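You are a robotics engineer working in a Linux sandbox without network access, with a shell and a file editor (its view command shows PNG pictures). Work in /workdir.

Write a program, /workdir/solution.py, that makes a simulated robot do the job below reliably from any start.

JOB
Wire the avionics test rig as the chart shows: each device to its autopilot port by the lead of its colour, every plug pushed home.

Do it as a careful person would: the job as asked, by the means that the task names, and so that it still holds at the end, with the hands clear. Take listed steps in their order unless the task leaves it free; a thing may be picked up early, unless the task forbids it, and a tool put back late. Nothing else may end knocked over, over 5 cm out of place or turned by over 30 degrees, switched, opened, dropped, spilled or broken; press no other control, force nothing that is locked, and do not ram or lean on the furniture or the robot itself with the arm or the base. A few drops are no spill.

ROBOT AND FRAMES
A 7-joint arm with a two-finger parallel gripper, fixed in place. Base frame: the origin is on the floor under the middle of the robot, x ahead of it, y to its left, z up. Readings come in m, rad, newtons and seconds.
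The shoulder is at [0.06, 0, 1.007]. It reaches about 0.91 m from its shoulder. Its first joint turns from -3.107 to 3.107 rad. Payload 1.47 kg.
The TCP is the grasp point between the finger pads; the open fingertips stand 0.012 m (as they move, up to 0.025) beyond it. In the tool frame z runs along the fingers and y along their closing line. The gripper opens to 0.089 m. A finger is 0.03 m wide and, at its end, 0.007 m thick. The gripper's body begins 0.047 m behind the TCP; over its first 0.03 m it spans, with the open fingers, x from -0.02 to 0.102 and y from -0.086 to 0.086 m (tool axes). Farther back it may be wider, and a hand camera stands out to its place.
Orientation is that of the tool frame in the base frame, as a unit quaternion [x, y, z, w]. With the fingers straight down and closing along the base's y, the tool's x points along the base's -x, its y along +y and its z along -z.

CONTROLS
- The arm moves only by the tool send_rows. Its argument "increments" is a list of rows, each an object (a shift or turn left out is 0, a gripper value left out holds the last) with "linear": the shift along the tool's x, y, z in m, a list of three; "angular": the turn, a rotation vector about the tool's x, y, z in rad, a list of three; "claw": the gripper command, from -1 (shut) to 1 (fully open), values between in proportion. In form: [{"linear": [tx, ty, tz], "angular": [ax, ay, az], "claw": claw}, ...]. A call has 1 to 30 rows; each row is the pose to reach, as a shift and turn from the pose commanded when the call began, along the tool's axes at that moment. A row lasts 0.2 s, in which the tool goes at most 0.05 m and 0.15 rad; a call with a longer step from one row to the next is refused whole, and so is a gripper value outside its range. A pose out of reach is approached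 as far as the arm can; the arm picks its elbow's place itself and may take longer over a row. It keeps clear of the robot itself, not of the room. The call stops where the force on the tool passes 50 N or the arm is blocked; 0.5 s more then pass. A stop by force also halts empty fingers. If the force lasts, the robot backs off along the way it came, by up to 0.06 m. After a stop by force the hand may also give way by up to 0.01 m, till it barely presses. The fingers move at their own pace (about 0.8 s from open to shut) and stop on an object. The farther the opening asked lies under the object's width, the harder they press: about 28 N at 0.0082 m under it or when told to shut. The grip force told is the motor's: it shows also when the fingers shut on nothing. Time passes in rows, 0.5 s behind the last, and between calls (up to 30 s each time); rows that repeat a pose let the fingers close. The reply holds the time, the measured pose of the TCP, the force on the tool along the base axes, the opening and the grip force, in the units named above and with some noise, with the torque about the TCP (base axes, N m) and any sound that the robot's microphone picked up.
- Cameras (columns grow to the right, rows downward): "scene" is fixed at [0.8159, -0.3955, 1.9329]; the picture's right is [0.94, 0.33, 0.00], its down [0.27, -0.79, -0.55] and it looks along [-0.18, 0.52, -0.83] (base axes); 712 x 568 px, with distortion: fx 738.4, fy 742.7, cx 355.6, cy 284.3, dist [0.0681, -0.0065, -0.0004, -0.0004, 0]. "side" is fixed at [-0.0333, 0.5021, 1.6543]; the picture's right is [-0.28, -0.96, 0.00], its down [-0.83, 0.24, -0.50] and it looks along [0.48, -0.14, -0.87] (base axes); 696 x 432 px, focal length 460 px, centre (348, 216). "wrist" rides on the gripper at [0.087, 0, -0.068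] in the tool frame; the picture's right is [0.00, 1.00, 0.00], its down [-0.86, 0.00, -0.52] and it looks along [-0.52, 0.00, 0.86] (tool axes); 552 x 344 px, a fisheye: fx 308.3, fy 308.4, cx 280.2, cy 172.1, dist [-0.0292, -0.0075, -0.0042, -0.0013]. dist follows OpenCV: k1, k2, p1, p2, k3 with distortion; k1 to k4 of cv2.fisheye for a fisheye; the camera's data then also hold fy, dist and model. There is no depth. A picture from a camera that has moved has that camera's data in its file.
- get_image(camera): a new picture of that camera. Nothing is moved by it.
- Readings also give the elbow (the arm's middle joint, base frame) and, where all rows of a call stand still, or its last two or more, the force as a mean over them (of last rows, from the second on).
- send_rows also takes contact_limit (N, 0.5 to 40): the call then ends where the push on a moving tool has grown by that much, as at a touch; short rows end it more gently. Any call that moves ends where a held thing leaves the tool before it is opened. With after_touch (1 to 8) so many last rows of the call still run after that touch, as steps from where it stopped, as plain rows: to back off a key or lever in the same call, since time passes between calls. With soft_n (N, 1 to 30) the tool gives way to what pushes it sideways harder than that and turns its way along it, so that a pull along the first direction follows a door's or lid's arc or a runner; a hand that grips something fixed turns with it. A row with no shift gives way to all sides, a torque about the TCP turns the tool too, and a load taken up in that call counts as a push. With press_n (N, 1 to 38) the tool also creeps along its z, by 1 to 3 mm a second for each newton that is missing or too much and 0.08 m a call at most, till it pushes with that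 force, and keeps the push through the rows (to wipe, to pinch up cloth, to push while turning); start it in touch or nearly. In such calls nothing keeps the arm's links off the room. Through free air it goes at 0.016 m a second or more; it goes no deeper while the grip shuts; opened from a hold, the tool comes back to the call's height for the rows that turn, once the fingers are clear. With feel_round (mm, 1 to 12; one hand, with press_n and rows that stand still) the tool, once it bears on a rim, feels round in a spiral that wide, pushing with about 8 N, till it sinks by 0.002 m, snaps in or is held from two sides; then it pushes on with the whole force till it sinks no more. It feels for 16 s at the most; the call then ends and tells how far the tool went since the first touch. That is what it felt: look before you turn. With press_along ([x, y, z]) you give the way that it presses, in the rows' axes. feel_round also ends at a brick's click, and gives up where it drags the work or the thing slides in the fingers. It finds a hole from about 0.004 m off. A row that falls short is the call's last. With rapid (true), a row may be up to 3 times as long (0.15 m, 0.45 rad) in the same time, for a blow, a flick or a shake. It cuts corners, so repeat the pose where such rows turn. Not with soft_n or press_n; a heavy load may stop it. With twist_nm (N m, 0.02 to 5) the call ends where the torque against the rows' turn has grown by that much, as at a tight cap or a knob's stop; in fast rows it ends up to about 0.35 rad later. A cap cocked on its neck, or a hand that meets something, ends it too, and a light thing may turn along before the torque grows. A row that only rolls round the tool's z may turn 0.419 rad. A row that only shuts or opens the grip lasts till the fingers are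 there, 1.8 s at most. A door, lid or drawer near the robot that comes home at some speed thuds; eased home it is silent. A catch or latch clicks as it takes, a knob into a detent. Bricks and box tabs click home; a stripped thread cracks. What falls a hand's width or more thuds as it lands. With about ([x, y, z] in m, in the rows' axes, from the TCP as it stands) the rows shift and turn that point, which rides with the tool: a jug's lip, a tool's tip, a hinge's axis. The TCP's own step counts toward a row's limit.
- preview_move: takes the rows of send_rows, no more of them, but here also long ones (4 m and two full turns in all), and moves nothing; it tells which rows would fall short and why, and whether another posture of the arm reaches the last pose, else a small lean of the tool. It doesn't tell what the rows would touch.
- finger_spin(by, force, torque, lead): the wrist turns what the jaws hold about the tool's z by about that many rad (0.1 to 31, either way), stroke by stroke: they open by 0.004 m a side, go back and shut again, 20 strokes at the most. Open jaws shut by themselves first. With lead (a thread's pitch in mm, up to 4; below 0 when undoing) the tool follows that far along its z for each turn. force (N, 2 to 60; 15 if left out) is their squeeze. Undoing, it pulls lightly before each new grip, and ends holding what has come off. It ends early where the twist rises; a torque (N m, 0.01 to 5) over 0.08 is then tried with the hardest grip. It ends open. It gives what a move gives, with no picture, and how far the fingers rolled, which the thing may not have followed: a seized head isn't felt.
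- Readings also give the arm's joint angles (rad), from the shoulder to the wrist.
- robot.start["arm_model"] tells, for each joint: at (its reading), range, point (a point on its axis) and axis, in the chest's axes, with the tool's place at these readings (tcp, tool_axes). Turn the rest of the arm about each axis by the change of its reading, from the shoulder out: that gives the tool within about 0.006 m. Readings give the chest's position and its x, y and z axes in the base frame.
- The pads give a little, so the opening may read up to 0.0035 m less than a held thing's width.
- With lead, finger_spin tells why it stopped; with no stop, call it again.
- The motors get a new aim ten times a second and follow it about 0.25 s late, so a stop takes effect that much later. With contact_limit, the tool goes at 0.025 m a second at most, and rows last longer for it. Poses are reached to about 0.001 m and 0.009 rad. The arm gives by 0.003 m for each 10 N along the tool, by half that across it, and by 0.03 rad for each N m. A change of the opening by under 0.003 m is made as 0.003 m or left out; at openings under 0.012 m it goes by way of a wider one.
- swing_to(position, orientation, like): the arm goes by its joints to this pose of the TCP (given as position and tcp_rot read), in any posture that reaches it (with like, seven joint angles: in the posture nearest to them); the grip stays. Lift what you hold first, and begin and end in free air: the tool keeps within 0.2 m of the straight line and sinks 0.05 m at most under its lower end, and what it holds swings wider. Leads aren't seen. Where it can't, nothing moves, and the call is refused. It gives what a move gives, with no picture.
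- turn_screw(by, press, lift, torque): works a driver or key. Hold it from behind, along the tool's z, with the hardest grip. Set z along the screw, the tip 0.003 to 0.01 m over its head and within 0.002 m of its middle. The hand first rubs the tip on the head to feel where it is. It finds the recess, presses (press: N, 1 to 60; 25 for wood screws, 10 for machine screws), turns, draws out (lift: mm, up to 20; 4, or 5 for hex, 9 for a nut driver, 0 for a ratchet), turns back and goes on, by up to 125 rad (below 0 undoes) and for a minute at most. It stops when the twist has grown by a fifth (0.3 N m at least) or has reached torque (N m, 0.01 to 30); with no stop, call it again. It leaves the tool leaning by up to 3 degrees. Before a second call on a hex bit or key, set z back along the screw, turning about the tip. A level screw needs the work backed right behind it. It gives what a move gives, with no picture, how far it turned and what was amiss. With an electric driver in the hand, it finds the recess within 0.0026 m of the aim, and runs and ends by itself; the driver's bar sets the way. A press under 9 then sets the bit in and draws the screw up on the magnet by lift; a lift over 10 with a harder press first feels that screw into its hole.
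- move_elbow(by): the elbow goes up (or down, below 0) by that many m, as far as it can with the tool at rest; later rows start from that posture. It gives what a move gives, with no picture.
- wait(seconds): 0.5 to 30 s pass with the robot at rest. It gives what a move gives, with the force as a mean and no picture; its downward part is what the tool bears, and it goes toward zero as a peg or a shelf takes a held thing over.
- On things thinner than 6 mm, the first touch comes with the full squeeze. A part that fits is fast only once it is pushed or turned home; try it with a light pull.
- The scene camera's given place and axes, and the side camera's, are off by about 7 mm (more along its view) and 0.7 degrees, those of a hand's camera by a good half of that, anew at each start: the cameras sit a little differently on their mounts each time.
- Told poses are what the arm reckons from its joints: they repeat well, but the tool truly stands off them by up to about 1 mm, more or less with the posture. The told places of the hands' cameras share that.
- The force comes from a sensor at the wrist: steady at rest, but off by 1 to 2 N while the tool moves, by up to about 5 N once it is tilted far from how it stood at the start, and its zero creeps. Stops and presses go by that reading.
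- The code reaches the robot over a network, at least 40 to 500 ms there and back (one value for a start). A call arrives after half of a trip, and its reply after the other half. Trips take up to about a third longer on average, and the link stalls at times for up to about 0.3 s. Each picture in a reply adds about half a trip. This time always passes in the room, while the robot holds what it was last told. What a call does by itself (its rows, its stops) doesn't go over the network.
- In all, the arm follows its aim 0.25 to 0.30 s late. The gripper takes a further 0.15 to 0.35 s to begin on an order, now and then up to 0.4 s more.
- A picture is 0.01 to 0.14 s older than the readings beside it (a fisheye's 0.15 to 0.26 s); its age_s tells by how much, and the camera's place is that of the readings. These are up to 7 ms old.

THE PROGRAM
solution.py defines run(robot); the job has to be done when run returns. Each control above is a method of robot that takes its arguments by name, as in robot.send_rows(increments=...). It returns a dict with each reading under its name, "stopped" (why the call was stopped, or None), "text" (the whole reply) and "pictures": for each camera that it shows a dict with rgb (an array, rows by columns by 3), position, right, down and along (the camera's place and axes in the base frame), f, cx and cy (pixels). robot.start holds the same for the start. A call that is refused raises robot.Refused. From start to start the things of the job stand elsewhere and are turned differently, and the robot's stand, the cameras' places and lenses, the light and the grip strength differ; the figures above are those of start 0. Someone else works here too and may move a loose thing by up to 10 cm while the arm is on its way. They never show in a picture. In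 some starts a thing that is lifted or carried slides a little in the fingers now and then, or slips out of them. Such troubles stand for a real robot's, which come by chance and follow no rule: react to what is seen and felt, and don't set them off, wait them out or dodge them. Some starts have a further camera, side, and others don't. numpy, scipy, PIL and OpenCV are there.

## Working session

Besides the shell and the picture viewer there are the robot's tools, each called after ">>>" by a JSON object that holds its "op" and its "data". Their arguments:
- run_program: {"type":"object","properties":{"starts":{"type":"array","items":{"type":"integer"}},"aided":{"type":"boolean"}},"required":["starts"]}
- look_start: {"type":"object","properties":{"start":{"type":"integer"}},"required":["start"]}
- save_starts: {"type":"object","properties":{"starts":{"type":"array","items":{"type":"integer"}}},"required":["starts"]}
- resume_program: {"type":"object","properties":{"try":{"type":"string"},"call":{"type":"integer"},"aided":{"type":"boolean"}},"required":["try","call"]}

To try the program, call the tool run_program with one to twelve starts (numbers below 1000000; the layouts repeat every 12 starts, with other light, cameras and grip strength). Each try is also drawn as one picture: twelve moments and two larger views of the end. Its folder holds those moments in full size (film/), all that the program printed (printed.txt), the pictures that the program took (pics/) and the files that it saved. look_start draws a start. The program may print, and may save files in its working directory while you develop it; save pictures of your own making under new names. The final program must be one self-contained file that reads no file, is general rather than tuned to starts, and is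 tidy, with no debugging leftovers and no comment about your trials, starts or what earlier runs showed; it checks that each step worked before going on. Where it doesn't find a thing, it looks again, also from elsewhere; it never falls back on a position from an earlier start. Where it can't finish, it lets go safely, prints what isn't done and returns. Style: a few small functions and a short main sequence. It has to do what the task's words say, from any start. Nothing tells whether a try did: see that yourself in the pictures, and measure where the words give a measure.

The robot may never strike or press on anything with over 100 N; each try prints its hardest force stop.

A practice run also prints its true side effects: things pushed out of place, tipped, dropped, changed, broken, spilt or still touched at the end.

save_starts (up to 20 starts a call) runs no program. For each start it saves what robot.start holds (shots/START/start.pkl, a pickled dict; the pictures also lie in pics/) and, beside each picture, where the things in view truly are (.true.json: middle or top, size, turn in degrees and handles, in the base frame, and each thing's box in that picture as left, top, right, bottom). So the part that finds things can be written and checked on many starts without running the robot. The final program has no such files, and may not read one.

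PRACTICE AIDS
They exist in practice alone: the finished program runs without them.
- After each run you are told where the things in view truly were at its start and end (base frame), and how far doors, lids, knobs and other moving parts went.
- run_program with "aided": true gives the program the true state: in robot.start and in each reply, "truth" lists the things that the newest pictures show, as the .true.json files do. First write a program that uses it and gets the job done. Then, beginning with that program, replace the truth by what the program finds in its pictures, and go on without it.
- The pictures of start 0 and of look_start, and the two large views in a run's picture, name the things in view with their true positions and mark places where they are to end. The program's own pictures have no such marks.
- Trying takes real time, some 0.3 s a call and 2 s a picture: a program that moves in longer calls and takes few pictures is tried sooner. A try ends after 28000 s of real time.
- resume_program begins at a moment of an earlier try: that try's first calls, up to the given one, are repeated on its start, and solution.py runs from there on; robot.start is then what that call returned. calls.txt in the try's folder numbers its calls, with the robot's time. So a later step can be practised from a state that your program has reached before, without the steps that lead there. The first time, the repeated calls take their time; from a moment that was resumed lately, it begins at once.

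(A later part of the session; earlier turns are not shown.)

>>> {"op": "run_program", "data": {"starts": [48,49,50,51,52,53,54,55,56,57,58,59]}}

```text
start 48: the program ran to its end; ended at 866 s after 359 calls; force stops 0; side effects: none; picture: runs/023_start48/film.png
truly, at the start (base frame, m): orange lead middle [0.664, 0.128, 0.732]; orange plug middle [0.542, 0.259, 0.736], turned 43.0 degrees; orange plug middle [0.785, -0.004, 0.736], turned -137.0 degrees; yellow lead middle [0.671, 0.258, 0.732]; yellow plug middle [0.568, 0.404, 0.736], turned 35.0 degrees; yellow plug middle [0.775, 0.112, 0.736], turned -145.0 degrees; purple lead middle [0.618, 0.115, 0.732]; purple plug middle [0.493, 0.244, 0.736], turned 44.0 degrees; purple plug middle [0.741, -0.014, 0.736], turned -136.0 degrees; white lead middle [0.365, 0.435, 0.732]; white plug middle [0.24, 0.564, 0.736], turned 44.0 degrees; white plug middle [0.49, 0.307, 0.736], turned -136.0 degrees; blue lead middle [0.291, 0.455, 0.732]; blue plug middle [0.172, 0.588, 0.736], turned 42.0 degrees; blue plug middle [0.411, 0.321, 0.736], turned -138.0 degrees; green lead middle [0.481, 0.444, 0.732]
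truly, at the end (base frame, m): orange lead middle [0.378, 0.494, 0.745]; orange plug middle [0.355, 0.631, 0.76], turned -45.0 degrees; orange plug middle [0.512, 0.474, 0.76], turned -45.0 degrees; yellow lead middle [0.427, 0.454, 0.743]; yellow plug middle [0.394, 0.592, 0.76], turned -44.0 degrees; yellow plug middle [0.562, 0.423, 0.76], turned -47.0 degrees; purple lead middle [0.422, 0.448, 0.746]; purple plug middle [0.433, 0.553, 0.76], turned -45.0 degrees; purple plug middle [0.538, 0.448, 0.76], turned -44.0 degrees; white lead middle [0.481, 0.387, 0.743]; white plug middle [0.472, 0.514, 0.76], turned -45.0 degrees; white plug middle [0.614, 0.372, 0.76], turned -46.0 degrees; blue lead middle [0.58, 0.279, 0.745]; blue plug middle [0.589, 0.397, 0.76], turned -45.0 degrees; blue plug middle [0.705, 0.281, 0.76], turned -45.0 degrees; green lead middle [0.632, 0.232, 0.742]
the orange plug does not go into AILERON
All leads are plugged in.
real 3853

start 49: the program ran to its end; ended at 740 s after 309 calls; force stops 0; side effects: none; picture: runs/023_start49/film.png
truly, at the start (base frame, m): orange lead middle [0.748, 0.13, 0.732]; orange plug middle [0.61, 0.245, 0.736], turned 50.0 degrees; orange plug middle [0.886, 0.016, 0.736], turned -130.0 degrees; yellow lead middle [0.669, 0.095, 0.732]; yellow plug middle [0.549, 0.228, 0.736], turned 42.0 degrees; yellow plug middle [0.79, -0.037, 0.736], turned -138.0 degrees; purple lead middle [0.616, 0.04, 0.732]; purple plug middle [0.48, 0.158, 0.736], turned 49.0 degrees; purple plug middle [0.751, -0.077, 0.736], turned -131.0 degrees; white lead middle [0.334, 0.381, 0.732]; white plug middle [0.208, 0.508, 0.736], turned 45.0 degrees; white plug middle [0.461, 0.254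, 0.736], turned -135.0 degrees; blue lead middle [0.295, 0.363, 0.732]; blue plug middle [0.166, 0.487, 0.736], turned 46.0 degrees; blue plug middle [0.424, 0.238, 0.736], turned -134.0 degrees; green lead middle [0.453, 0.432, 0.732]
truly, at the end (base frame, m): orange lead middle [0.38, 0.424, 0.743]; orange plug middle [0.355, 0.56, 0.76], turned -45.0 degrees; orange plug middle [0.512, 0.403, 0.76], turned -45.0 degrees; yellow lead middle [0.428, 0.382, 0.744]; yellow plug middle [0.394, 0.521, 0.76], turned -44.0 degrees; yellow plug middle [0.563, 0.352, 0.76], turned -45.0 degrees; purple lead middle [0.417, 0.368, 0.744]; purple plug middle [0.432, 0.482, 0.76], turned -45.0 degrees; purple plug middle [0.538, 0.378, 0.76], turned -45.0 degrees; white lead middle [0.482, 0.316, 0.743]; white plug middle [0.472, 0.443, 0.76], turned -45.0 degrees; white plug middle [0.614, 0.301, 0.76], turned -45.0 degrees; blue lead middle [0.579, 0.209, 0.745]; blue plug middle [0.589, 0.327, 0.76], turned -45.0 degrees; blue plug middle [0.705, 0.21, 0.76], turned -45.0 degrees; green lead middle [0.638, 0.153, 0.743]
All leads are plugged in.
real 3162

start 50: the program ran to its end; ended at 2287 s after 1009 calls; force stops 0; side effects: none; picture: runs/023_start50/film.png
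truly, at the start (base frame, m): orange lead middle [0.555, -0.276, 0.732]; orange plug middle [0.552, -0.097, 0.736], turned 1.0 degrees; orange plug middle [0.559, -0.455, 0.736], turned -179.0 degrees; yellow lead middle [0.673, -0.239, 0.732]; yellow plug middle [0.671, -0.06, 0.736], turned 1.0 degrees; yellow plug middle [0.675, -0.418, 0.736], turned -179.0 degrees; purple lead middle [0.51, -0.283, 0.732]; purple plug middle [0.509, -0.104, 0.736], turned 0.0 degrees; purple plug middle [0.511, -0.462, 0.736], turned -180.0 degrees; white lead middle [0.641, 0.12, 0.733]; white plug middle [0.675, 0.296, 0.736], turned -11.0 degrees; white plug middle [0.607, -0.056, 0.736], turned 169.0 degrees; blue lead middle [0.548, 0.179, 0.733]; blue plug middle [0.544, 0.357, 0.736], turned 0.0 degrees; blue plug middle [0.549, 0.001, 0.736], turned 178.0 degrees; green lead middle [0.646, 0.19, 0.733]
truly, at the end (base frame, m): orange lead middle [0.632, 0.162, 0.745]; orange plug middle [0.697, 0.294, 0.76], turned -88.0 degrees; orange plug middle [0.697, 0.073, 0.76], turned -89.0 degrees; yellow lead middle [0.65, 0.125, 0.753]; yellow plug middle [0.697, 0.239, 0.76], turned -86.0 degrees; yellow plug middle [0.696, 0.0, 0.758], turned -87.0 degrees; purple lead middle [0.652, 0.074, 0.746]; purple plug middle [0.697, 0.185, 0.76], turned -90.0 degrees; purple plug middle [0.697, 0.037, 0.76], turned -90.0 degrees; white lead middle [0.642, 0.004, 0.741]; white plug middle [0.697, 0.13, 0.76], turned -90.0 degrees; white plug middle [0.697, -0.071, 0.76], turned -89.0 degrees; blue lead middle [0.561, -0.141, 0.74]; blue plug middle [0.566, -0.055, 0.739], turned -45.0 degrees; blue plug middle [0.695, -0.2, 0.76], turned -92.0 degrees; green lead middle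 [0.666, -0.158, 0.745]
the green lead is caught
the green plug is hemmed in
something is in the way at the green plug
the white plug is hemmed in
the white plug is hemmed in
the green plug is hemmed in
the orange plug is hemmed in
the orange plug is hemmed in
the plug has slipped out of the fingers
the orange plug is not where it was
the green plug does not lie right in the fingers
something is in the way at the green plug
the green plug does not lie right in the fingers
the green plug does not lie right in the fingers
something is in the way at the green plug
the purple lead is caught
something is in the way at the green plug
the red plug is hemmed in
the red plug is hemmed in
something is in the way at the red plug
something is in the way at the red plug
something is in the way at the red plug
something is in the way at the red plug
something is in the way at the red plug
something is in the way at the red plug
something is in the way at the red plug
something is in the way at the red plug
Not plugged in: 4, 6
real 10900

start 51: the program ran to its end; ended at 841 s after 387 calls; force stops 0; side effects: none; picture: runs/023_start51/film.png
truly, at the start (base frame, m): orange lead middle [0.413, -0.257, 0.732]; orange plug middle [0.414, -0.078, 0.736], turned 0.0 degrees; orange plug middle [0.412, -0.436, 0.736], turned 180.0 degrees; yellow lead middle [0.507, -0.279, 0.732]; yellow plug middle [0.481, -0.102, 0.736], turned 8.0 degrees; yellow plug middle [0.532, -0.457, 0.736], turned -172.0 degrees; purple lead middle [0.362, -0.265, 0.732]; purple plug middle [0.357, -0.085, 0.736], turned 2.0 degrees; purple plug middle [0.367, -0.444, 0.736], turned -178.0 degrees; white lead middle [0.414, 0.195, 0.732]; white plug middle [0.422, 0.374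, 0.736], turned -3.0 degrees; white plug middle [0.406, 0.016, 0.736], turned 177.0 degrees; blue lead middle [0.352, 0.163, 0.732]; blue plug middle [0.358, 0.342, 0.736], turned -2.0 degrees; blue plug middle [0.346, -0.017, 0.736], turned 178.0 degrees; green lead middle [0.532, 0.086, 0.732]
truly, at the end (base frame, m): orange lead middle [0.469, 0.183, 0.743]; orange plug middle [0.547, 0.295, 0.76], turned -89.0 degrees; orange plug middle [0.547, 0.073, 0.76], turned -90.0 degrees; yellow lead middle [0.473, 0.118, 0.743]; yellow plug middle [0.547, 0.24, 0.76], turned -89.0 degrees; yellow plug middle [0.547, 0.001, 0.76], turned -91.0 degrees; purple lead middle [0.456, 0.116, 0.745]; purple plug middle [0.547, 0.185, 0.76], turned -90.0 degrees; purple plug middle [0.547, 0.037, 0.761], turned -90.0 degrees; white lead middle [0.464, 0.032, 0.743]; white plug middle [0.547, 0.13, 0.76], turned -90.0 degrees; white plug middle [0.547, -0.071, 0.76], turned -90.0 degrees; blue lead middle [0.457, -0.113, 0.745]; blue plug middle [0.547, -0.035, 0.761], turned -90.0 degrees; blue plug middle [0.547, -0.2, 0.76], turned -90.0 degrees; green lead middle [0.463, -0.187, 0.742]
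the plug has slipped out of the fingers
All leads are plugged in.
real 3427

start 52: the program ran to its end; ended at 713 s after 329 calls; force stops 0; side effects: none; picture: runs/023_start52/film.png
truly, at the start (base frame, m): orange lead middle [0.504, -0.211, 0.732]; orange plug middle [0.506, -0.031, 0.736], turned -1.0 degrees; orange plug middle [0.502, -0.39, 0.736], turned 179.0 degrees; yellow lead middle [0.638, -0.21, 0.732]; yellow plug middle [0.649, -0.031, 0.736], turned -3.0 degrees; yellow plug middle [0.628, -0.389, 0.736], turned 177.0 degrees; purple lead middle [0.456, -0.221, 0.732]; purple plug middle [0.454, -0.041, 0.736], turned 1.0 degrees; purple plug middle [0.458, -0.4, 0.736], turned -179.0 degrees; white lead middle [0.518, 0.242, 0.732]; white plug middle [0.517, 0.421, 0.736], turned 0.0 degrees; white plug middle [0.519, 0.063, 0.736], turned -180.0 degrees; blue lead middle [0.459, 0.197, 0.732]; blue plug middle [0.447, 0.376, 0.736], turned 4.0 degrees; blue plug middle [0.471, 0.018, 0.736], turned -176.0 degrees; green lead middle [0.64, 0.232, 0.732]
truly, at the end (base frame, m): orange lead middle [0.568, 0.233, 0.745]; orange plug middle [0.647, 0.345, 0.76], turned -89.0 degrees; orange plug middle [0.647, 0.123, 0.76], turned -90.0 degrees; yellow lead middle [0.573, 0.168, 0.743]; yellow plug middle [0.647, 0.29, 0.76], turned -89.0 degrees; yellow plug middle [0.647, 0.051, 0.76], turned -90.0 degrees; purple lead middle [0.556, 0.167, 0.745]; purple plug middle [0.647, 0.235, 0.76], turned -90.0 degrees; purple plug middle [0.647, 0.087, 0.76], turned -90.0 degrees; white lead middle [0.564, 0.083, 0.743]; white plug middle [0.647, 0.18, 0.76], turned -90.0 degrees; white plug middle [0.647, -0.021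, 0.76], turned -91.0 degrees; blue lead middle [0.557, -0.062, 0.745]; blue plug middle [0.647, 0.015, 0.76], turned -90.0 degrees; blue plug middle [0.647, -0.15, 0.76], turned -90.0 degrees; green lead middle [0.559, -0.133, 0.742]
All leads are plugged in.
real 3127

start 53: the program ran to its end; ended at 752 s after 306 calls; force stops 0; side effects: none; picture: runs/023_start53/film.png
truly, at the start (base frame, m): orange lead middle [0.419, -0.172, 0.732]; orange plug middle [0.419, 0.008, 0.736], turned 0.0 degrees; orange plug middle [0.42, -0.351, 0.736], turned -180.0 degrees; yellow lead middle [0.482, -0.165, 0.732]; yellow plug middle [0.489, 0.014, 0.736], turned -2.0 degrees; yellow plug middle [0.475, -0.344, 0.736], turned 178.0 degrees; purple lead middle [0.357, -0.157, 0.732]; purple plug middle [0.36, 0.022, 0.736], turned -1.0 degrees; purple plug middle [0.354, -0.336, 0.736], turned 179.0 degrees; white lead middle [0.418, 0.287, 0.732]; white plug middle [0.419, 0.466, 0.736], turned 0.0 degrees; white plug middle [0.417, 0.107, 0.736], turned 180.0 degrees; blue lead middle [0.346, 0.287, 0.732]; blue plug middle [0.345, 0.466, 0.736], turned 0.0 degrees; blue plug middle [0.347, 0.108, 0.736], turned -180.0 degrees; green lead middle [0.519, 0.268, 0.732]
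truly, at the end (base frame, m): orange lead middle [0.469, 0.278, 0.743]; orange plug middle [0.547, 0.395, 0.76], turned -89.0 degrees; orange plug middle [0.547, 0.173, 0.76], turned -90.0 degrees; yellow lead middle [0.473, 0.218, 0.743]; yellow plug middle [0.547, 0.34, 0.76], turned -89.0 degrees; yellow plug middle [0.546, 0.102, 0.76], turned -91.0 degrees; purple lead middle [0.455, 0.216, 0.745]; purple plug middle [0.547, 0.285, 0.76], turned -90.0 degrees; purple plug middle [0.547, 0.137, 0.76], turned -90.0 degrees; white lead middle [0.464, 0.132, 0.744]; white plug middle [0.547, 0.23, 0.76], turned -90.0 degrees; white plug middle [0.547, 0.029, 0.76], turned -90.0 degrees; blue lead middle [0.457, -0.013, 0.745]; blue plug middle [0.547, 0.065, 0.76], turned -90.0 degrees; blue plug middle [0.547, -0.1, 0.76], turned -90.0 degrees; green lead middle [0.46, -0.085, 0.742]
All leads are plugged in.
real 3185

start 54: the program ran to its end; ended at 784 s after 329 calls; force stops 0; side effects: none; picture: runs/023_start54/film.png
truly, at the start (base frame, m): orange lead middle [0.177, -0.541, 0.732]; orange plug middle [0.302, -0.412, 0.736], turned -44.0 degrees; orange plug middle [0.053, -0.669, 0.736], turned 136.0 degrees; yellow lead middle [0.238, -0.643, 0.732]; yellow plug middle [0.371, -0.523, 0.736], turned -48.0 degrees; yellow plug middle [0.104, -0.763, 0.736], turned 132.0 degrees; purple lead middle [0.139, -0.52, 0.732]; purple plug middle [0.261, -0.388, 0.736], turned -43.0 degrees; purple plug middle [0.018, -0.651, 0.736], turned 137.0 degrees; white lead middle [0.478, -0.237, 0.732]; white plug middle [0.603, -0.108, 0.736], turned -44.0 degrees; white plug middle [0.353, -0.365, 0.736], turned 136.0 degrees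; blue lead middle [0.47, -0.182, 0.732]; blue plug middle [0.593, -0.052, 0.736], turned -43.0 degrees; blue plug middle [0.347, -0.313, 0.736], turned 137.0 degrees; green lead middle [0.606, -0.305, 0.732]
truly, at the end (base frame, m): orange lead middle [0.53, -0.272, 0.745]; orange plug middle [0.666, -0.249, 0.76], turned -134.0 degrees; orange plug middle [0.509, -0.406, 0.76], turned -135.0 degrees; yellow lead middle [0.489, -0.322, 0.744]; yellow plug middle [0.627, -0.288, 0.76], turned -134.0 degrees; yellow plug middle [0.458, -0.457, 0.76], turned -136.0 degrees; purple lead middle [0.475, -0.311, 0.744]; purple plug middle [0.588, -0.327, 0.76], turned -135.0 degrees; purple plug middle [0.484, -0.432, 0.76], turned -135.0 degrees; white lead middle [0.422, -0.375, 0.743]; white plug middle [0.549, -0.366, 0.76], turned -135.0 degrees; white plug middle [0.407, -0.508, 0.76], turned -135.0 degrees; blue lead middle [0.316, -0.472, 0.745]; blue plug middle [0.433, -0.483, 0.76], turned -135.0 degrees; blue plug middle [0.316, -0.599, 0.76], turned -135.0 degrees; green lead middle [0.269, -0.522, 0.742]
All leads are plugged in.
real 3281

start 55: the program ran to its end; ended at 958 s after 409 calls; force stops 1, the hardest at 50 N; side effects: none; picture: runs/023_start55/film.png
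truly, at the start (base frame, m): orange lead middle [0.599, 0.128, 0.732]; orange plug middle [0.471, 0.253, 0.736], turned 45.0 degrees; orange plug middle [0.726, 0.002, 0.736], turned -135.0 degrees; yellow lead middle [0.683, 0.231, 0.732]; yellow plug middle [0.544, 0.355, 0.736], turned 52.0 degrees; yellow plug middle [0.828, 0.136, 0.736], turned -128.0 degrees; purple lead middle [0.555, 0.109, 0.732]; purple plug middle [0.425, 0.233, 0.736], turned 46.0 degrees; purple plug middle [0.684, -0.015, 0.736], turned -134.0 degrees; white lead middle [0.277, 0.452, 0.732]; white plug middle [0.151, 0.58, 0.736], turned 45.0 degrees; white plug middle [0.403, 0.325, 0.736], turned -135.0 degrees; blue lead middle [0.223, 0.431, 0.732]; blue plug middle [0.107, 0.567, 0.736], turned 41.0 degrees; blue plug middle [0.341, 0.295, 0.736], turned -139.0 degrees; green lead middle [0.403, 0.458, 0.732]
truly, at the end (base frame, m): orange lead middle [0.308, 0.496, 0.744]; orange plug middle [0.284, 0.631, 0.76], turned -45.0 degrees; orange plug middle [0.441, 0.474, 0.76], turned -45.0 degrees; yellow lead middle [0.37, 0.452, 0.743]; yellow plug middle [0.323, 0.592, 0.76], turned -45.0 degrees; yellow plug middle [0.492, 0.423, 0.76], turned -45.0 degrees; purple lead middle [0.346, 0.439, 0.745]; purple plug middle [0.362, 0.553, 0.76], turned -45.0 degrees; purple plug middle [0.466, 0.448, 0.76], turned -45.0 degrees; white lead middle [0.411, 0.386, 0.743]; white plug middle [0.401, 0.514, 0.76], turned -45.0 degrees; white plug middle [0.543, 0.372, 0.759], turned -45.0 degrees; blue lead middle [0.509, 0.279, 0.744]; blue plug middle [0.518, 0.397, 0.76], turned -45.0 degrees; blue plug middle [0.635, 0.281, 0.76], turned -45.0 degrees; green lead middle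 [0.613, 0.245, 0.742]
All leads are plugged in.
real 3701

start 56: the program ran to its end; ended at 759 s after 354 calls; force stops 0; side effects: none; picture: runs/023_start56/film.png
truly, at the start (base frame, m): orange lead middle [0.56, -0.269, 0.732]; orange plug middle [0.568, -0.089, 0.736], turned -3.0 degrees; orange plug middle [0.552, -0.447, 0.736], turned 177.0 degrees; yellow lead middle [0.7, -0.284, 0.732]; yellow plug middle [0.688, -0.102, 0.736], turned 8.0 degrees; yellow plug middle [0.738, -0.457, 0.736], turned -172.0 degrees; purple lead middle [0.506, -0.288, 0.732]; purple plug middle [0.496, -0.109, 0.736], turned 3.0 degrees; purple plug middle [0.516, -0.467, 0.736], turned -177.0 degrees; white lead middle [0.563, 0.177, 0.732]; white plug middle [0.562, 0.356, 0.736], turned 0.0 degrees; white plug middle [0.565, -0.002, 0.736], turned -180.0 degrees; blue lead middle [0.498, 0.193, 0.732]; blue plug middle [0.498, 0.372, 0.736], turned 0.0 degrees; blue plug middle [0.498, 0.014, 0.736], turned 180.0 degrees; green lead middle [0.687, 0.203, 0.732]
truly, at the end (base frame, m): orange lead middle [0.619, 0.176, 0.743]; orange plug middle [0.697, 0.295, 0.76], turned -88.0 degrees; orange plug middle [0.697, 0.073, 0.76], turned -90.0 degrees; yellow lead middle [0.625, 0.111, 0.743]; yellow plug middle [0.697, 0.24, 0.76], turned -90.0 degrees; yellow plug middle [0.697, 0.001, 0.76], turned -90.0 degrees; purple lead middle [0.605, 0.116, 0.745]; purple plug middle [0.697, 0.185, 0.76], turned -90.0 degrees; purple plug middle [0.697, 0.037, 0.76], turned -90.0 degrees; white lead middle [0.614, 0.032, 0.744]; white plug middle [0.697, 0.13, 0.76], turned -90.0 degrees; white plug middle [0.697, -0.071, 0.76], turned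 -90.0 degrees; blue lead middle [0.607, -0.111, 0.745]; blue plug middle [0.697, -0.035, 0.76], turned -90.0 degrees; blue plug middle [0.697, -0.2, 0.76], turned -90.0 degrees; green lead middle [0.61, -0.182, 0.744]
All leads are plugged in.
real 3201

start 57: the program ran to its end; ended at 2724 s after 1443 calls; force stops 0; side effects: none; picture: runs/023_start57/film.png
truly, at the start (base frame, m): orange lead middle [0.553, -0.272, 0.732]; orange plug middle [0.55, -0.093, 0.736], turned 1.0 degrees; orange plug middle [0.556, -0.451, 0.736], turned -179.0 degrees; yellow lead middle [0.631, -0.244, 0.732]; yellow plug middle [0.666, -0.068, 0.736], turned -11.0 degrees; yellow plug middle [0.597, -0.42, 0.736], turned 169.0 degrees; purple lead middle [0.516, -0.248, 0.732]; purple plug middle [0.51, -0.069, 0.736], turned 2.0 degrees; purple plug middle [0.521, -0.427, 0.736], turned -178.0 degrees; white lead middle [0.561, 0.187, 0.732]; white plug middle [0.558, 0.367, 0.736], turned 1.0 degrees; white plug middle [0.564, 0.008, 0.736], turned -179.0 degrees; blue lead middle [0.559, 0.116, 0.737]; blue plug middle [0.539, 0.296, 0.736], turned 8.0 degrees; blue plug middle [0.59, -0.059, 0.736], turned -172.0 degrees; green lead middle [0.672, 0.212, 0.732]
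truly, at the end (base frame, m): orange lead middle [0.626, 0.177, 0.745]; orange plug middle [0.697, 0.295, 0.76], turned -90.0 degrees; orange plug middle [0.697, 0.073, 0.76], turned -90.0 degrees; yellow lead middle [0.583, 0.116, 0.743]; yellow plug middle [0.696, 0.239, 0.76], turned -87.0 degrees; yellow plug middle [0.512, 0.01, 0.738], turned -176.0 degrees; purple lead middle [0.622, 0.087, 0.742]; purple plug middle [0.697, 0.186, 0.76], turned -91.0 degrees; purple plug middle [0.697, 0.037, 0.76], turned -89.0 degrees; white lead middle [0.614, 0.035, 0.743]; white plug middle [0.697, 0.13, 0.76], turned -90.0 degrees; white plug middle [0.697, -0.071, 0.76], turned -90.0 degrees; blue lead middle [0.64, -0.079, 0.746]; blue plug middle [0.697, -0.035, 0.76], turned -90.0 degrees; blue plug middle [0.696, -0.198, 0.76], turned -95.0 degrees; green lead middle [0.615, -0.172, 0.745]
the green plug is hemmed in
the red plug is hemmed in
the green lead is caught
something is in the way at the green plug
the yellow plug is hemmed in
the yellow plug is hemmed in
something is in the way at the yellow plug
the yellow plug is hemmed in
the yellow plug is hemmed in
the yellow plug is hemmed in
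the yellow plug is hemmed in
the yellow plug is hemmed in
the yellow plug is hemmed in
the yellow plug is hemmed in
the yellow plug is hemmed in
the yellow plug does not lie right in the fingers
the yellow plug is hemmed in
the yellow plug is hemmed in
the yellow plug is hemmed in
the yellow plug is hemmed in
the yellow plug is hemmed in
the yellow plug does not lie right in the fingers
the yellow plug is hemmed in
something is in the way at the yellow plug
the yellow plug is hemmed in
the yellow plug is hemmed in
the yellow plug is hemmed in
Not plugged in: 3
real 9658

start 58: the program ran to its end; ended at 1029 s after 424 calls; force stops 0; side effects: none; picture: runs/023_start58/film.png
truly, at the start (base frame, m): orange lead middle [0.219, -0.5, 0.732]; orange plug middle [0.377, -0.414, 0.736], turned -61.0 degrees; orange plug middle [0.062, -0.585, 0.736], turned 119.0 degrees; yellow lead middle [0.216, -0.504, 0.733]; yellow plug middle [0.323, -0.376, 0.736], turned -58.0 degrees; yellow plug middle [0.114, -0.636, 0.736], turned 123.0 degrees; purple lead middle [0.166, -0.418, 0.732]; purple plug middle [0.298, -0.297, 0.736], turned -48.0 degrees; purple plug middle [0.034, -0.539, 0.736], turned 132.0 degrees; white lead middle [0.514, -0.149, 0.732]; white plug middle [0.64, -0.022, 0.736], turned -45.0 degrees; white plug middle [0.387, -0.275, 0.736], turned 135.0 degrees; blue lead middle [0.48, -0.124, 0.732]; blue plug middle [0.6, 0.009, 0.736], turned -42.0 degrees; blue plug middle [0.36, -0.257, 0.736], turned 138.0 degrees; green lead middle [0.571, -0.219, 0.732]
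truly, at the end (base frame, m): orange lead middle [0.532, -0.211, 0.743]; orange plug middle [0.666, -0.178, 0.76], turned -137.0 degrees; orange plug middle [0.509, -0.335, 0.76], turned -135.0 degrees; yellow lead middle [0.489, -0.255, 0.742]; yellow plug middle [0.627, -0.217, 0.76], turned -135.0 degrees; yellow plug middle [0.458, -0.386, 0.76], turned -135.0 degrees; purple lead middle [0.462, -0.27, 0.743]; purple plug middle [0.588, -0.256, 0.76], turned -135.0 degrees; purple plug middle [0.484, -0.361, 0.76], turned -134.0 degrees; white lead middle [0.421, -0.305, 0.743]; white plug middle [0.549, -0.294, 0.76], turned -135.0 degrees; white plug middle [0.407, -0.437, 0.76], turned -136.0 degrees; blue lead middle [0.36, -0.404, 0.751]; blue plug middle [0.433, -0.412, 0.76], turned -135.0 degrees; blue plug middle [0.316, -0.527, 0.76], turned -138.0 degrees; green lead middle [0.256, -0.458, 0.744]
the white plug sits askew in the fingers
the purple lead is caught
All leads are plugged in.
real 4773

start 59: the program ran to its end; ended at 759 s after 332 calls; force stops 0; side effects: none; picture: runs/023_start59/film.png
truly, at the start (base frame, m): orange lead middle [0.514, -0.248, 0.732]; orange plug middle [0.518, -0.069, 0.736], turned -1.0 degrees; orange plug middle [0.509, -0.427, 0.736], turned 179.0 degrees; yellow lead middle [0.619, -0.259, 0.732]; yellow plug middle [0.614, -0.079, 0.736], turned 2.0 degrees; yellow plug middle [0.625, -0.438, 0.736], turned -178.0 degrees; purple lead middle [0.459, -0.288, 0.732]; purple plug middle [0.465, -0.109, 0.736], turned -2.0 degrees; purple plug middle [0.452, -0.467, 0.736], turned 178.0 degrees; white lead middle [0.516, 0.198, 0.732]; white plug middle [0.52, 0.377, 0.736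], turned -1.0 degrees; white plug middle [0.511, 0.019, 0.736], turned 179.0 degrees; blue lead middle [0.473, 0.154, 0.732]; blue plug middle [0.472, 0.333, 0.736], turned 0.0 degrees; blue plug middle [0.474, -0.025, 0.736], turned -180.0 degrees; green lead middle [0.622, 0.175, 0.732]
truly, at the end (base frame, m): orange lead middle [0.568, 0.182, 0.744]; orange plug middle [0.647, 0.295, 0.76], turned -89.0 degrees; orange plug middle [0.647, 0.074, 0.76], turned -91.0 degrees; yellow lead middle [0.573, 0.119, 0.743]; yellow plug middle [0.647, 0.24, 0.76], turned -90.0 degrees; yellow plug middle [0.647, 0.002, 0.76], turned -92.0 degrees; purple lead middle [0.556, 0.117, 0.745]; purple plug middle [0.647, 0.186, 0.76], turned -90.0 degrees; purple plug middle [0.647, 0.037, 0.76], turned -90.0 degrees; white lead middle [0.564, 0.033, 0.744]; white plug middle [0.647, 0.13, 0.76], turned -90.0 degrees; white plug middle [0.647, -0.071, 0.76], turned -90.0 degrees; blue lead middle [0.56, -0.105, 0.745]; blue plug middle [0.647, -0.035, 0.76], turned -90.0 degrees; blue plug middle [0.647, -0.2, 0.76], turned -90.0 degrees; green lead middle [0.561, -0.183, 0.742]
All leads are plugged in.
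real 3203
```

```bash
cd /workdir; S='s/h-?[0-9.]+,[-0-9.,]+ p-?[0-9]+//; s/,1\.[0-9]+\)/)/g; s/\[snap x-[0-9]+\]/ok/; s/ \[0\..*//'; python dev/brief.py 023_start50 | sed -E "$S" | cut -c1-230 | head -22; python dev/brief.py 023_start57 | sed -E "$S" | cut -c1-230 | head -24;  python dev/brief.py 023_start55 023_start48 023_start58 023_start51| grep -E "STOP|!|===" | cut -c1-330; python dev/sv.py tmp/a.png 3 023_start50 1 13;  python dev/sv.py tmp/b.png 3 023_start57 1 19
```

```text
=== 023_start50
47 98s ELEVATOR y(-38,-26,93°) c26 E0 w26.0 down y(-56,-28,93°) c0 S0 w16.0 pull-75,335  ok
84 194s COMPASS g(-63,47,-87°) c2 S0 w16.0 pull-175,-230  ok
109 267s 7 g(-131,91,99°) c6 S0 w16.0 pull-80,-108 !carry:green lead is caught w16.0@117 down
132 322s 7 g(-66,-93,51°) c35 E-9 w27.6 down g(-64,-105,51°) c7 S-6 w13.2 down g(-56,-125,63°) c30 S0 w13.2 down !pick_up:plug is hemmed in w21.2@170
183 427s 7 g(-57,-125,63°) c32 S-6 w13.2 down g(-65,-128,60°) c46 E0 w26.0 down g(-66,-130,57°) c50 E-3 !take:at the green plug w30.4@214
227 520s MOTOR w(-71,137,84°) c125 S25 !pick_up:plug is hemmed in w88.8@230
239 543s MOTOR w(-71,137,84°) c132 S-6 !pick_up:plug is hemmed in w88.8@242
254 572s RADIO b(-160,37,-93°) c0 S0 w16.0 pull-175,-165  ok P38
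277 635s 7 g(-64,-127,63°) c62 S18 w13.2 down g(-130,-104,27°) c63 S0 w13.2 down g(-122,-98,30°) c62 E3 w26.0 down !pick_up:plug is hemmed in w34.0@315
328 742s RUDDER p(-200,-70,90°) c27 E-6 w26.0 down p(-193,-104,84°) c0 S0 w16.0 pull-175,340  ok
365 849s AILERON o(-155,-69,93°) c0 S0 w16.4 pull-135,360  ok
384 911s 4 b(-165,138,105°) c6 S0 w16.0 pull-80,0  ok
408 968s 1 o(-119,7,-105°,0.90) c79 S25 !pick_up:plug is hemmed in w88.8@411
417 988s 1 o(-119,7,-105°,0.92) c83 S25 w14.4 down o(-119,5,-105°,0.93) c107 S-6 w13.6 down o(-115,24,-102°,0.98) c78 S-13 STOP(stopped in row 1: the hel) w13.6 down !pick_up:plug is hemmed in w21.6@458
468 1095s 1 o(-113,33,-114°) c48 S0 w13.2 down o(-114,33,-114°) c50 S-6 w12.8 down o(-118,37,-117°) c64 S0 w13.2
515 1195s POWER r(-199,-67,-141°) c1 S0 w16.0 pull-205,-335  ok P38
535 1259s 1 o(-136,0,-120°) c77 S18 w16.0 down !inspect:not where it was w50.0@553
566 1326s MOTOR w(-71,143,78°) c131 S-6 w16.0 pull-65,255  ok
590 1383s 5 w(-73,-97,-60°) c13 S0 w16.0 pull-80,-36  ok
614 1436s 7 g(-103,-78,-3°) c77 S12 !take:right in the fingers w18.8@621
634 1477s 7 g(-104,-71,21°) c100 S25 w16.0 down g(-46,-87,24°) c81 S-6 w13.2 down g(-57,-96,21°) c81 E-6 !take:at the green plug w36.0@666
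=== 023_start57
47 85s ELEVATOR y(-44,-35,78°) c1 S0 w16.0 pull-45,335  ok P38
73 149s COMPASS g(-66,65,-105°) c29 E-9 w26.0 down g(-92,104,-105°) c32 E-6 w26.0 down g(-89,104,-105°) c46 E-12 w26.0 down !pick_up:plug is hemmed in w34.0@109
122 242s POWER r(-109,59,-90°) c11 S0 w16.0 pull-165,-305  ok P38
148 310s 6 r(-180,-19,96°) c91 E-3 !pick_up:plug is hemmed in w88.7@151
163 334s 6 r(-180,-19,96°) c95 E-3 w26.0 down r(-129,-105,60°) c3 S0 w16.0 pull-80,-72  ok
199 408s RADIO b(-109,-46,-54°) c0 S0 w16.0 pull-175,-165  ok
223 462s AILERON o(-159,-60,90°) c11 S0 w16.0 pull-45,330  ok P38
246 523s RUDDER p(-182,-34,87°) c0 S0 w16.0 pull-185,280  ok
268 583s 4 b(-223,100,129°) c0 S0 w16.0 pull-80,0  ok
289 629s 1 o(-111,26,-81°) c12 S0 w16.0 pull-80,108  ok
310 670s COMPASS g(-91,103,-102°) c78 S25 w16.0 down g(-184,75,-120°) c0 S0 w16.0 pull-125,-290  ok
342 754s 7 g(-85,75,99°) c8 S0 w16.0 pull-80,-108 !carry:green lead is caught w16.0@350 down
359 789s 7 g(-96,7,81°) c45 S18 w17.3 down g(-159,-5,96°) c54 S25 !take:at the green plug w24.5@378
385 838s 7 g(-160,-5,96°) c126 E-15 w26.0 down g(-202,-71,96°) c2 S-6 w16.0 pull-80,-108  ok
415 903s 3 y(-182,-13,-57°) c0 S0 w13.2 down y(-181,-12,-57°) c2 S-6 w13.2 down y(-192,10,-51°) c30 S0 w13.2 down !pick_up:plug is hemmed in w21.3@454
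461 977s 2 p(-150,-60,-120°) c4 S0 w16.0 pull-80,72  ok
479 1017s 5 w(-145,43,-81°) c0 S0 w16.0 pull-145,-36  ok
497 1056s MOTOR w(-161,255,96°) c0 S0 w16.0 pull-80,165  ok
515 1094s 3 y(-194,12,-33°) c32 S-6 w13.5 down y(-198,26,-33°) c40 E0 w26.5 down y(-199,27,-33°) c44 E-3 w26.0 down !pick_up:plug is hemmed in w34.0@552
559 1173s 3 y(-199,27,-30°) c50 E3 w26.0 down y(-198,27,-30°) c54 E-6 w26.0 down y(-198,26,-27°) c57 E6 !take:at the yellow plug w30.5@589
596 1245s 3 y(-195,25,-27°) c60 S0 w13.2 down y(-194,25,-27°) c62 S-6 w13.2 down y(-200,36,-27°) c71 E-9 w26.0 down !pick_up:plug is hemmed in w34.0@634
641 1320s 3 y(-200,34,-24°) c77 E9 w26.0 down y(-199,34,-27°) c81 S12 w13.2 down y(-178,21,-21°) c84 E-12 w26.7 down !pick_up:plug is hemmed in w34.5@678
685 1400s 3 y(-174,33,-6°) c90 E12 w26.5 down y(-174,31,-6°) c90 S0 w13.2 down y(-175,33,-6°) c92 S-6 w12.7 down !pick_up:plug is hemmed in w20.8@723
=== 023_start55 [0.5264 0.4068 0.7288 0.7838] [-0.0008 0.0026 -0.0011 -0.0017 0.0022 0.0071] floor 0.5 z 729.3
261 602s 1 o(-123,27,-87°,1.35) c26 E3 STOP(stopped in row 1: the for) w26.0 down o(-124,81,-84°,1.39) c0 S0 w16.1 pull-80,108 h2.0,1.2,0.0 p0 [snap x-24]
=== 023_start48 [0.5988 0.4061 0.7288 0.7840] [0.0021 0.0011 0.0081 -0.0035 0.0029 0.0028] floor 0.5 z 729.3
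158 378s AILERON o(-147,-67,78°,1.41) c0 S0 w16.0 pull-45,330 h2.1,-0.2,-2.0 p16 h1.9,-0.5,-2.0 p14 h2.4,-0.4,-2.2 p14 h1.9,-0.5,-2.5 p14 h2.1,-0.5,-2.4 p13 !insert:not go into AILERON w16.0@192 down
=== 023_start58 [0.4430 -0.4207 0.7294 -0.7863] [-0.0012 -0.0023 -0.0071 -0.0026 -0.0010 -0.0009] floor 0.2 z 729.6
230 566s 5 w(-142,66,-84°,1.52) c0 S0 w16.0 pull-145,-36 h5.6,0.7,4.2 p3 P38 h-9.2,0.7,3.3 p20 !insert:askew in the fingers w16.0@246 down
274 683s RUDDER p(-185,-17,84°,1.47) c5 S0 w16.4 pull-185,280 !carry:purple lead is caught w16.4@282 down
=== 023_start51 [0.5596 -0.0353 0.7276 0.0003] [0.0030 0.0025 0.0012 -0.0022 0.0018 -0.0014] floor 1.3 z 728.9
108 216s ELEVATOR y(-80,-68,93°,1.38) c2 S0 w16.0 pull-45,275 !carry:out of the fingers w0.0@116
```

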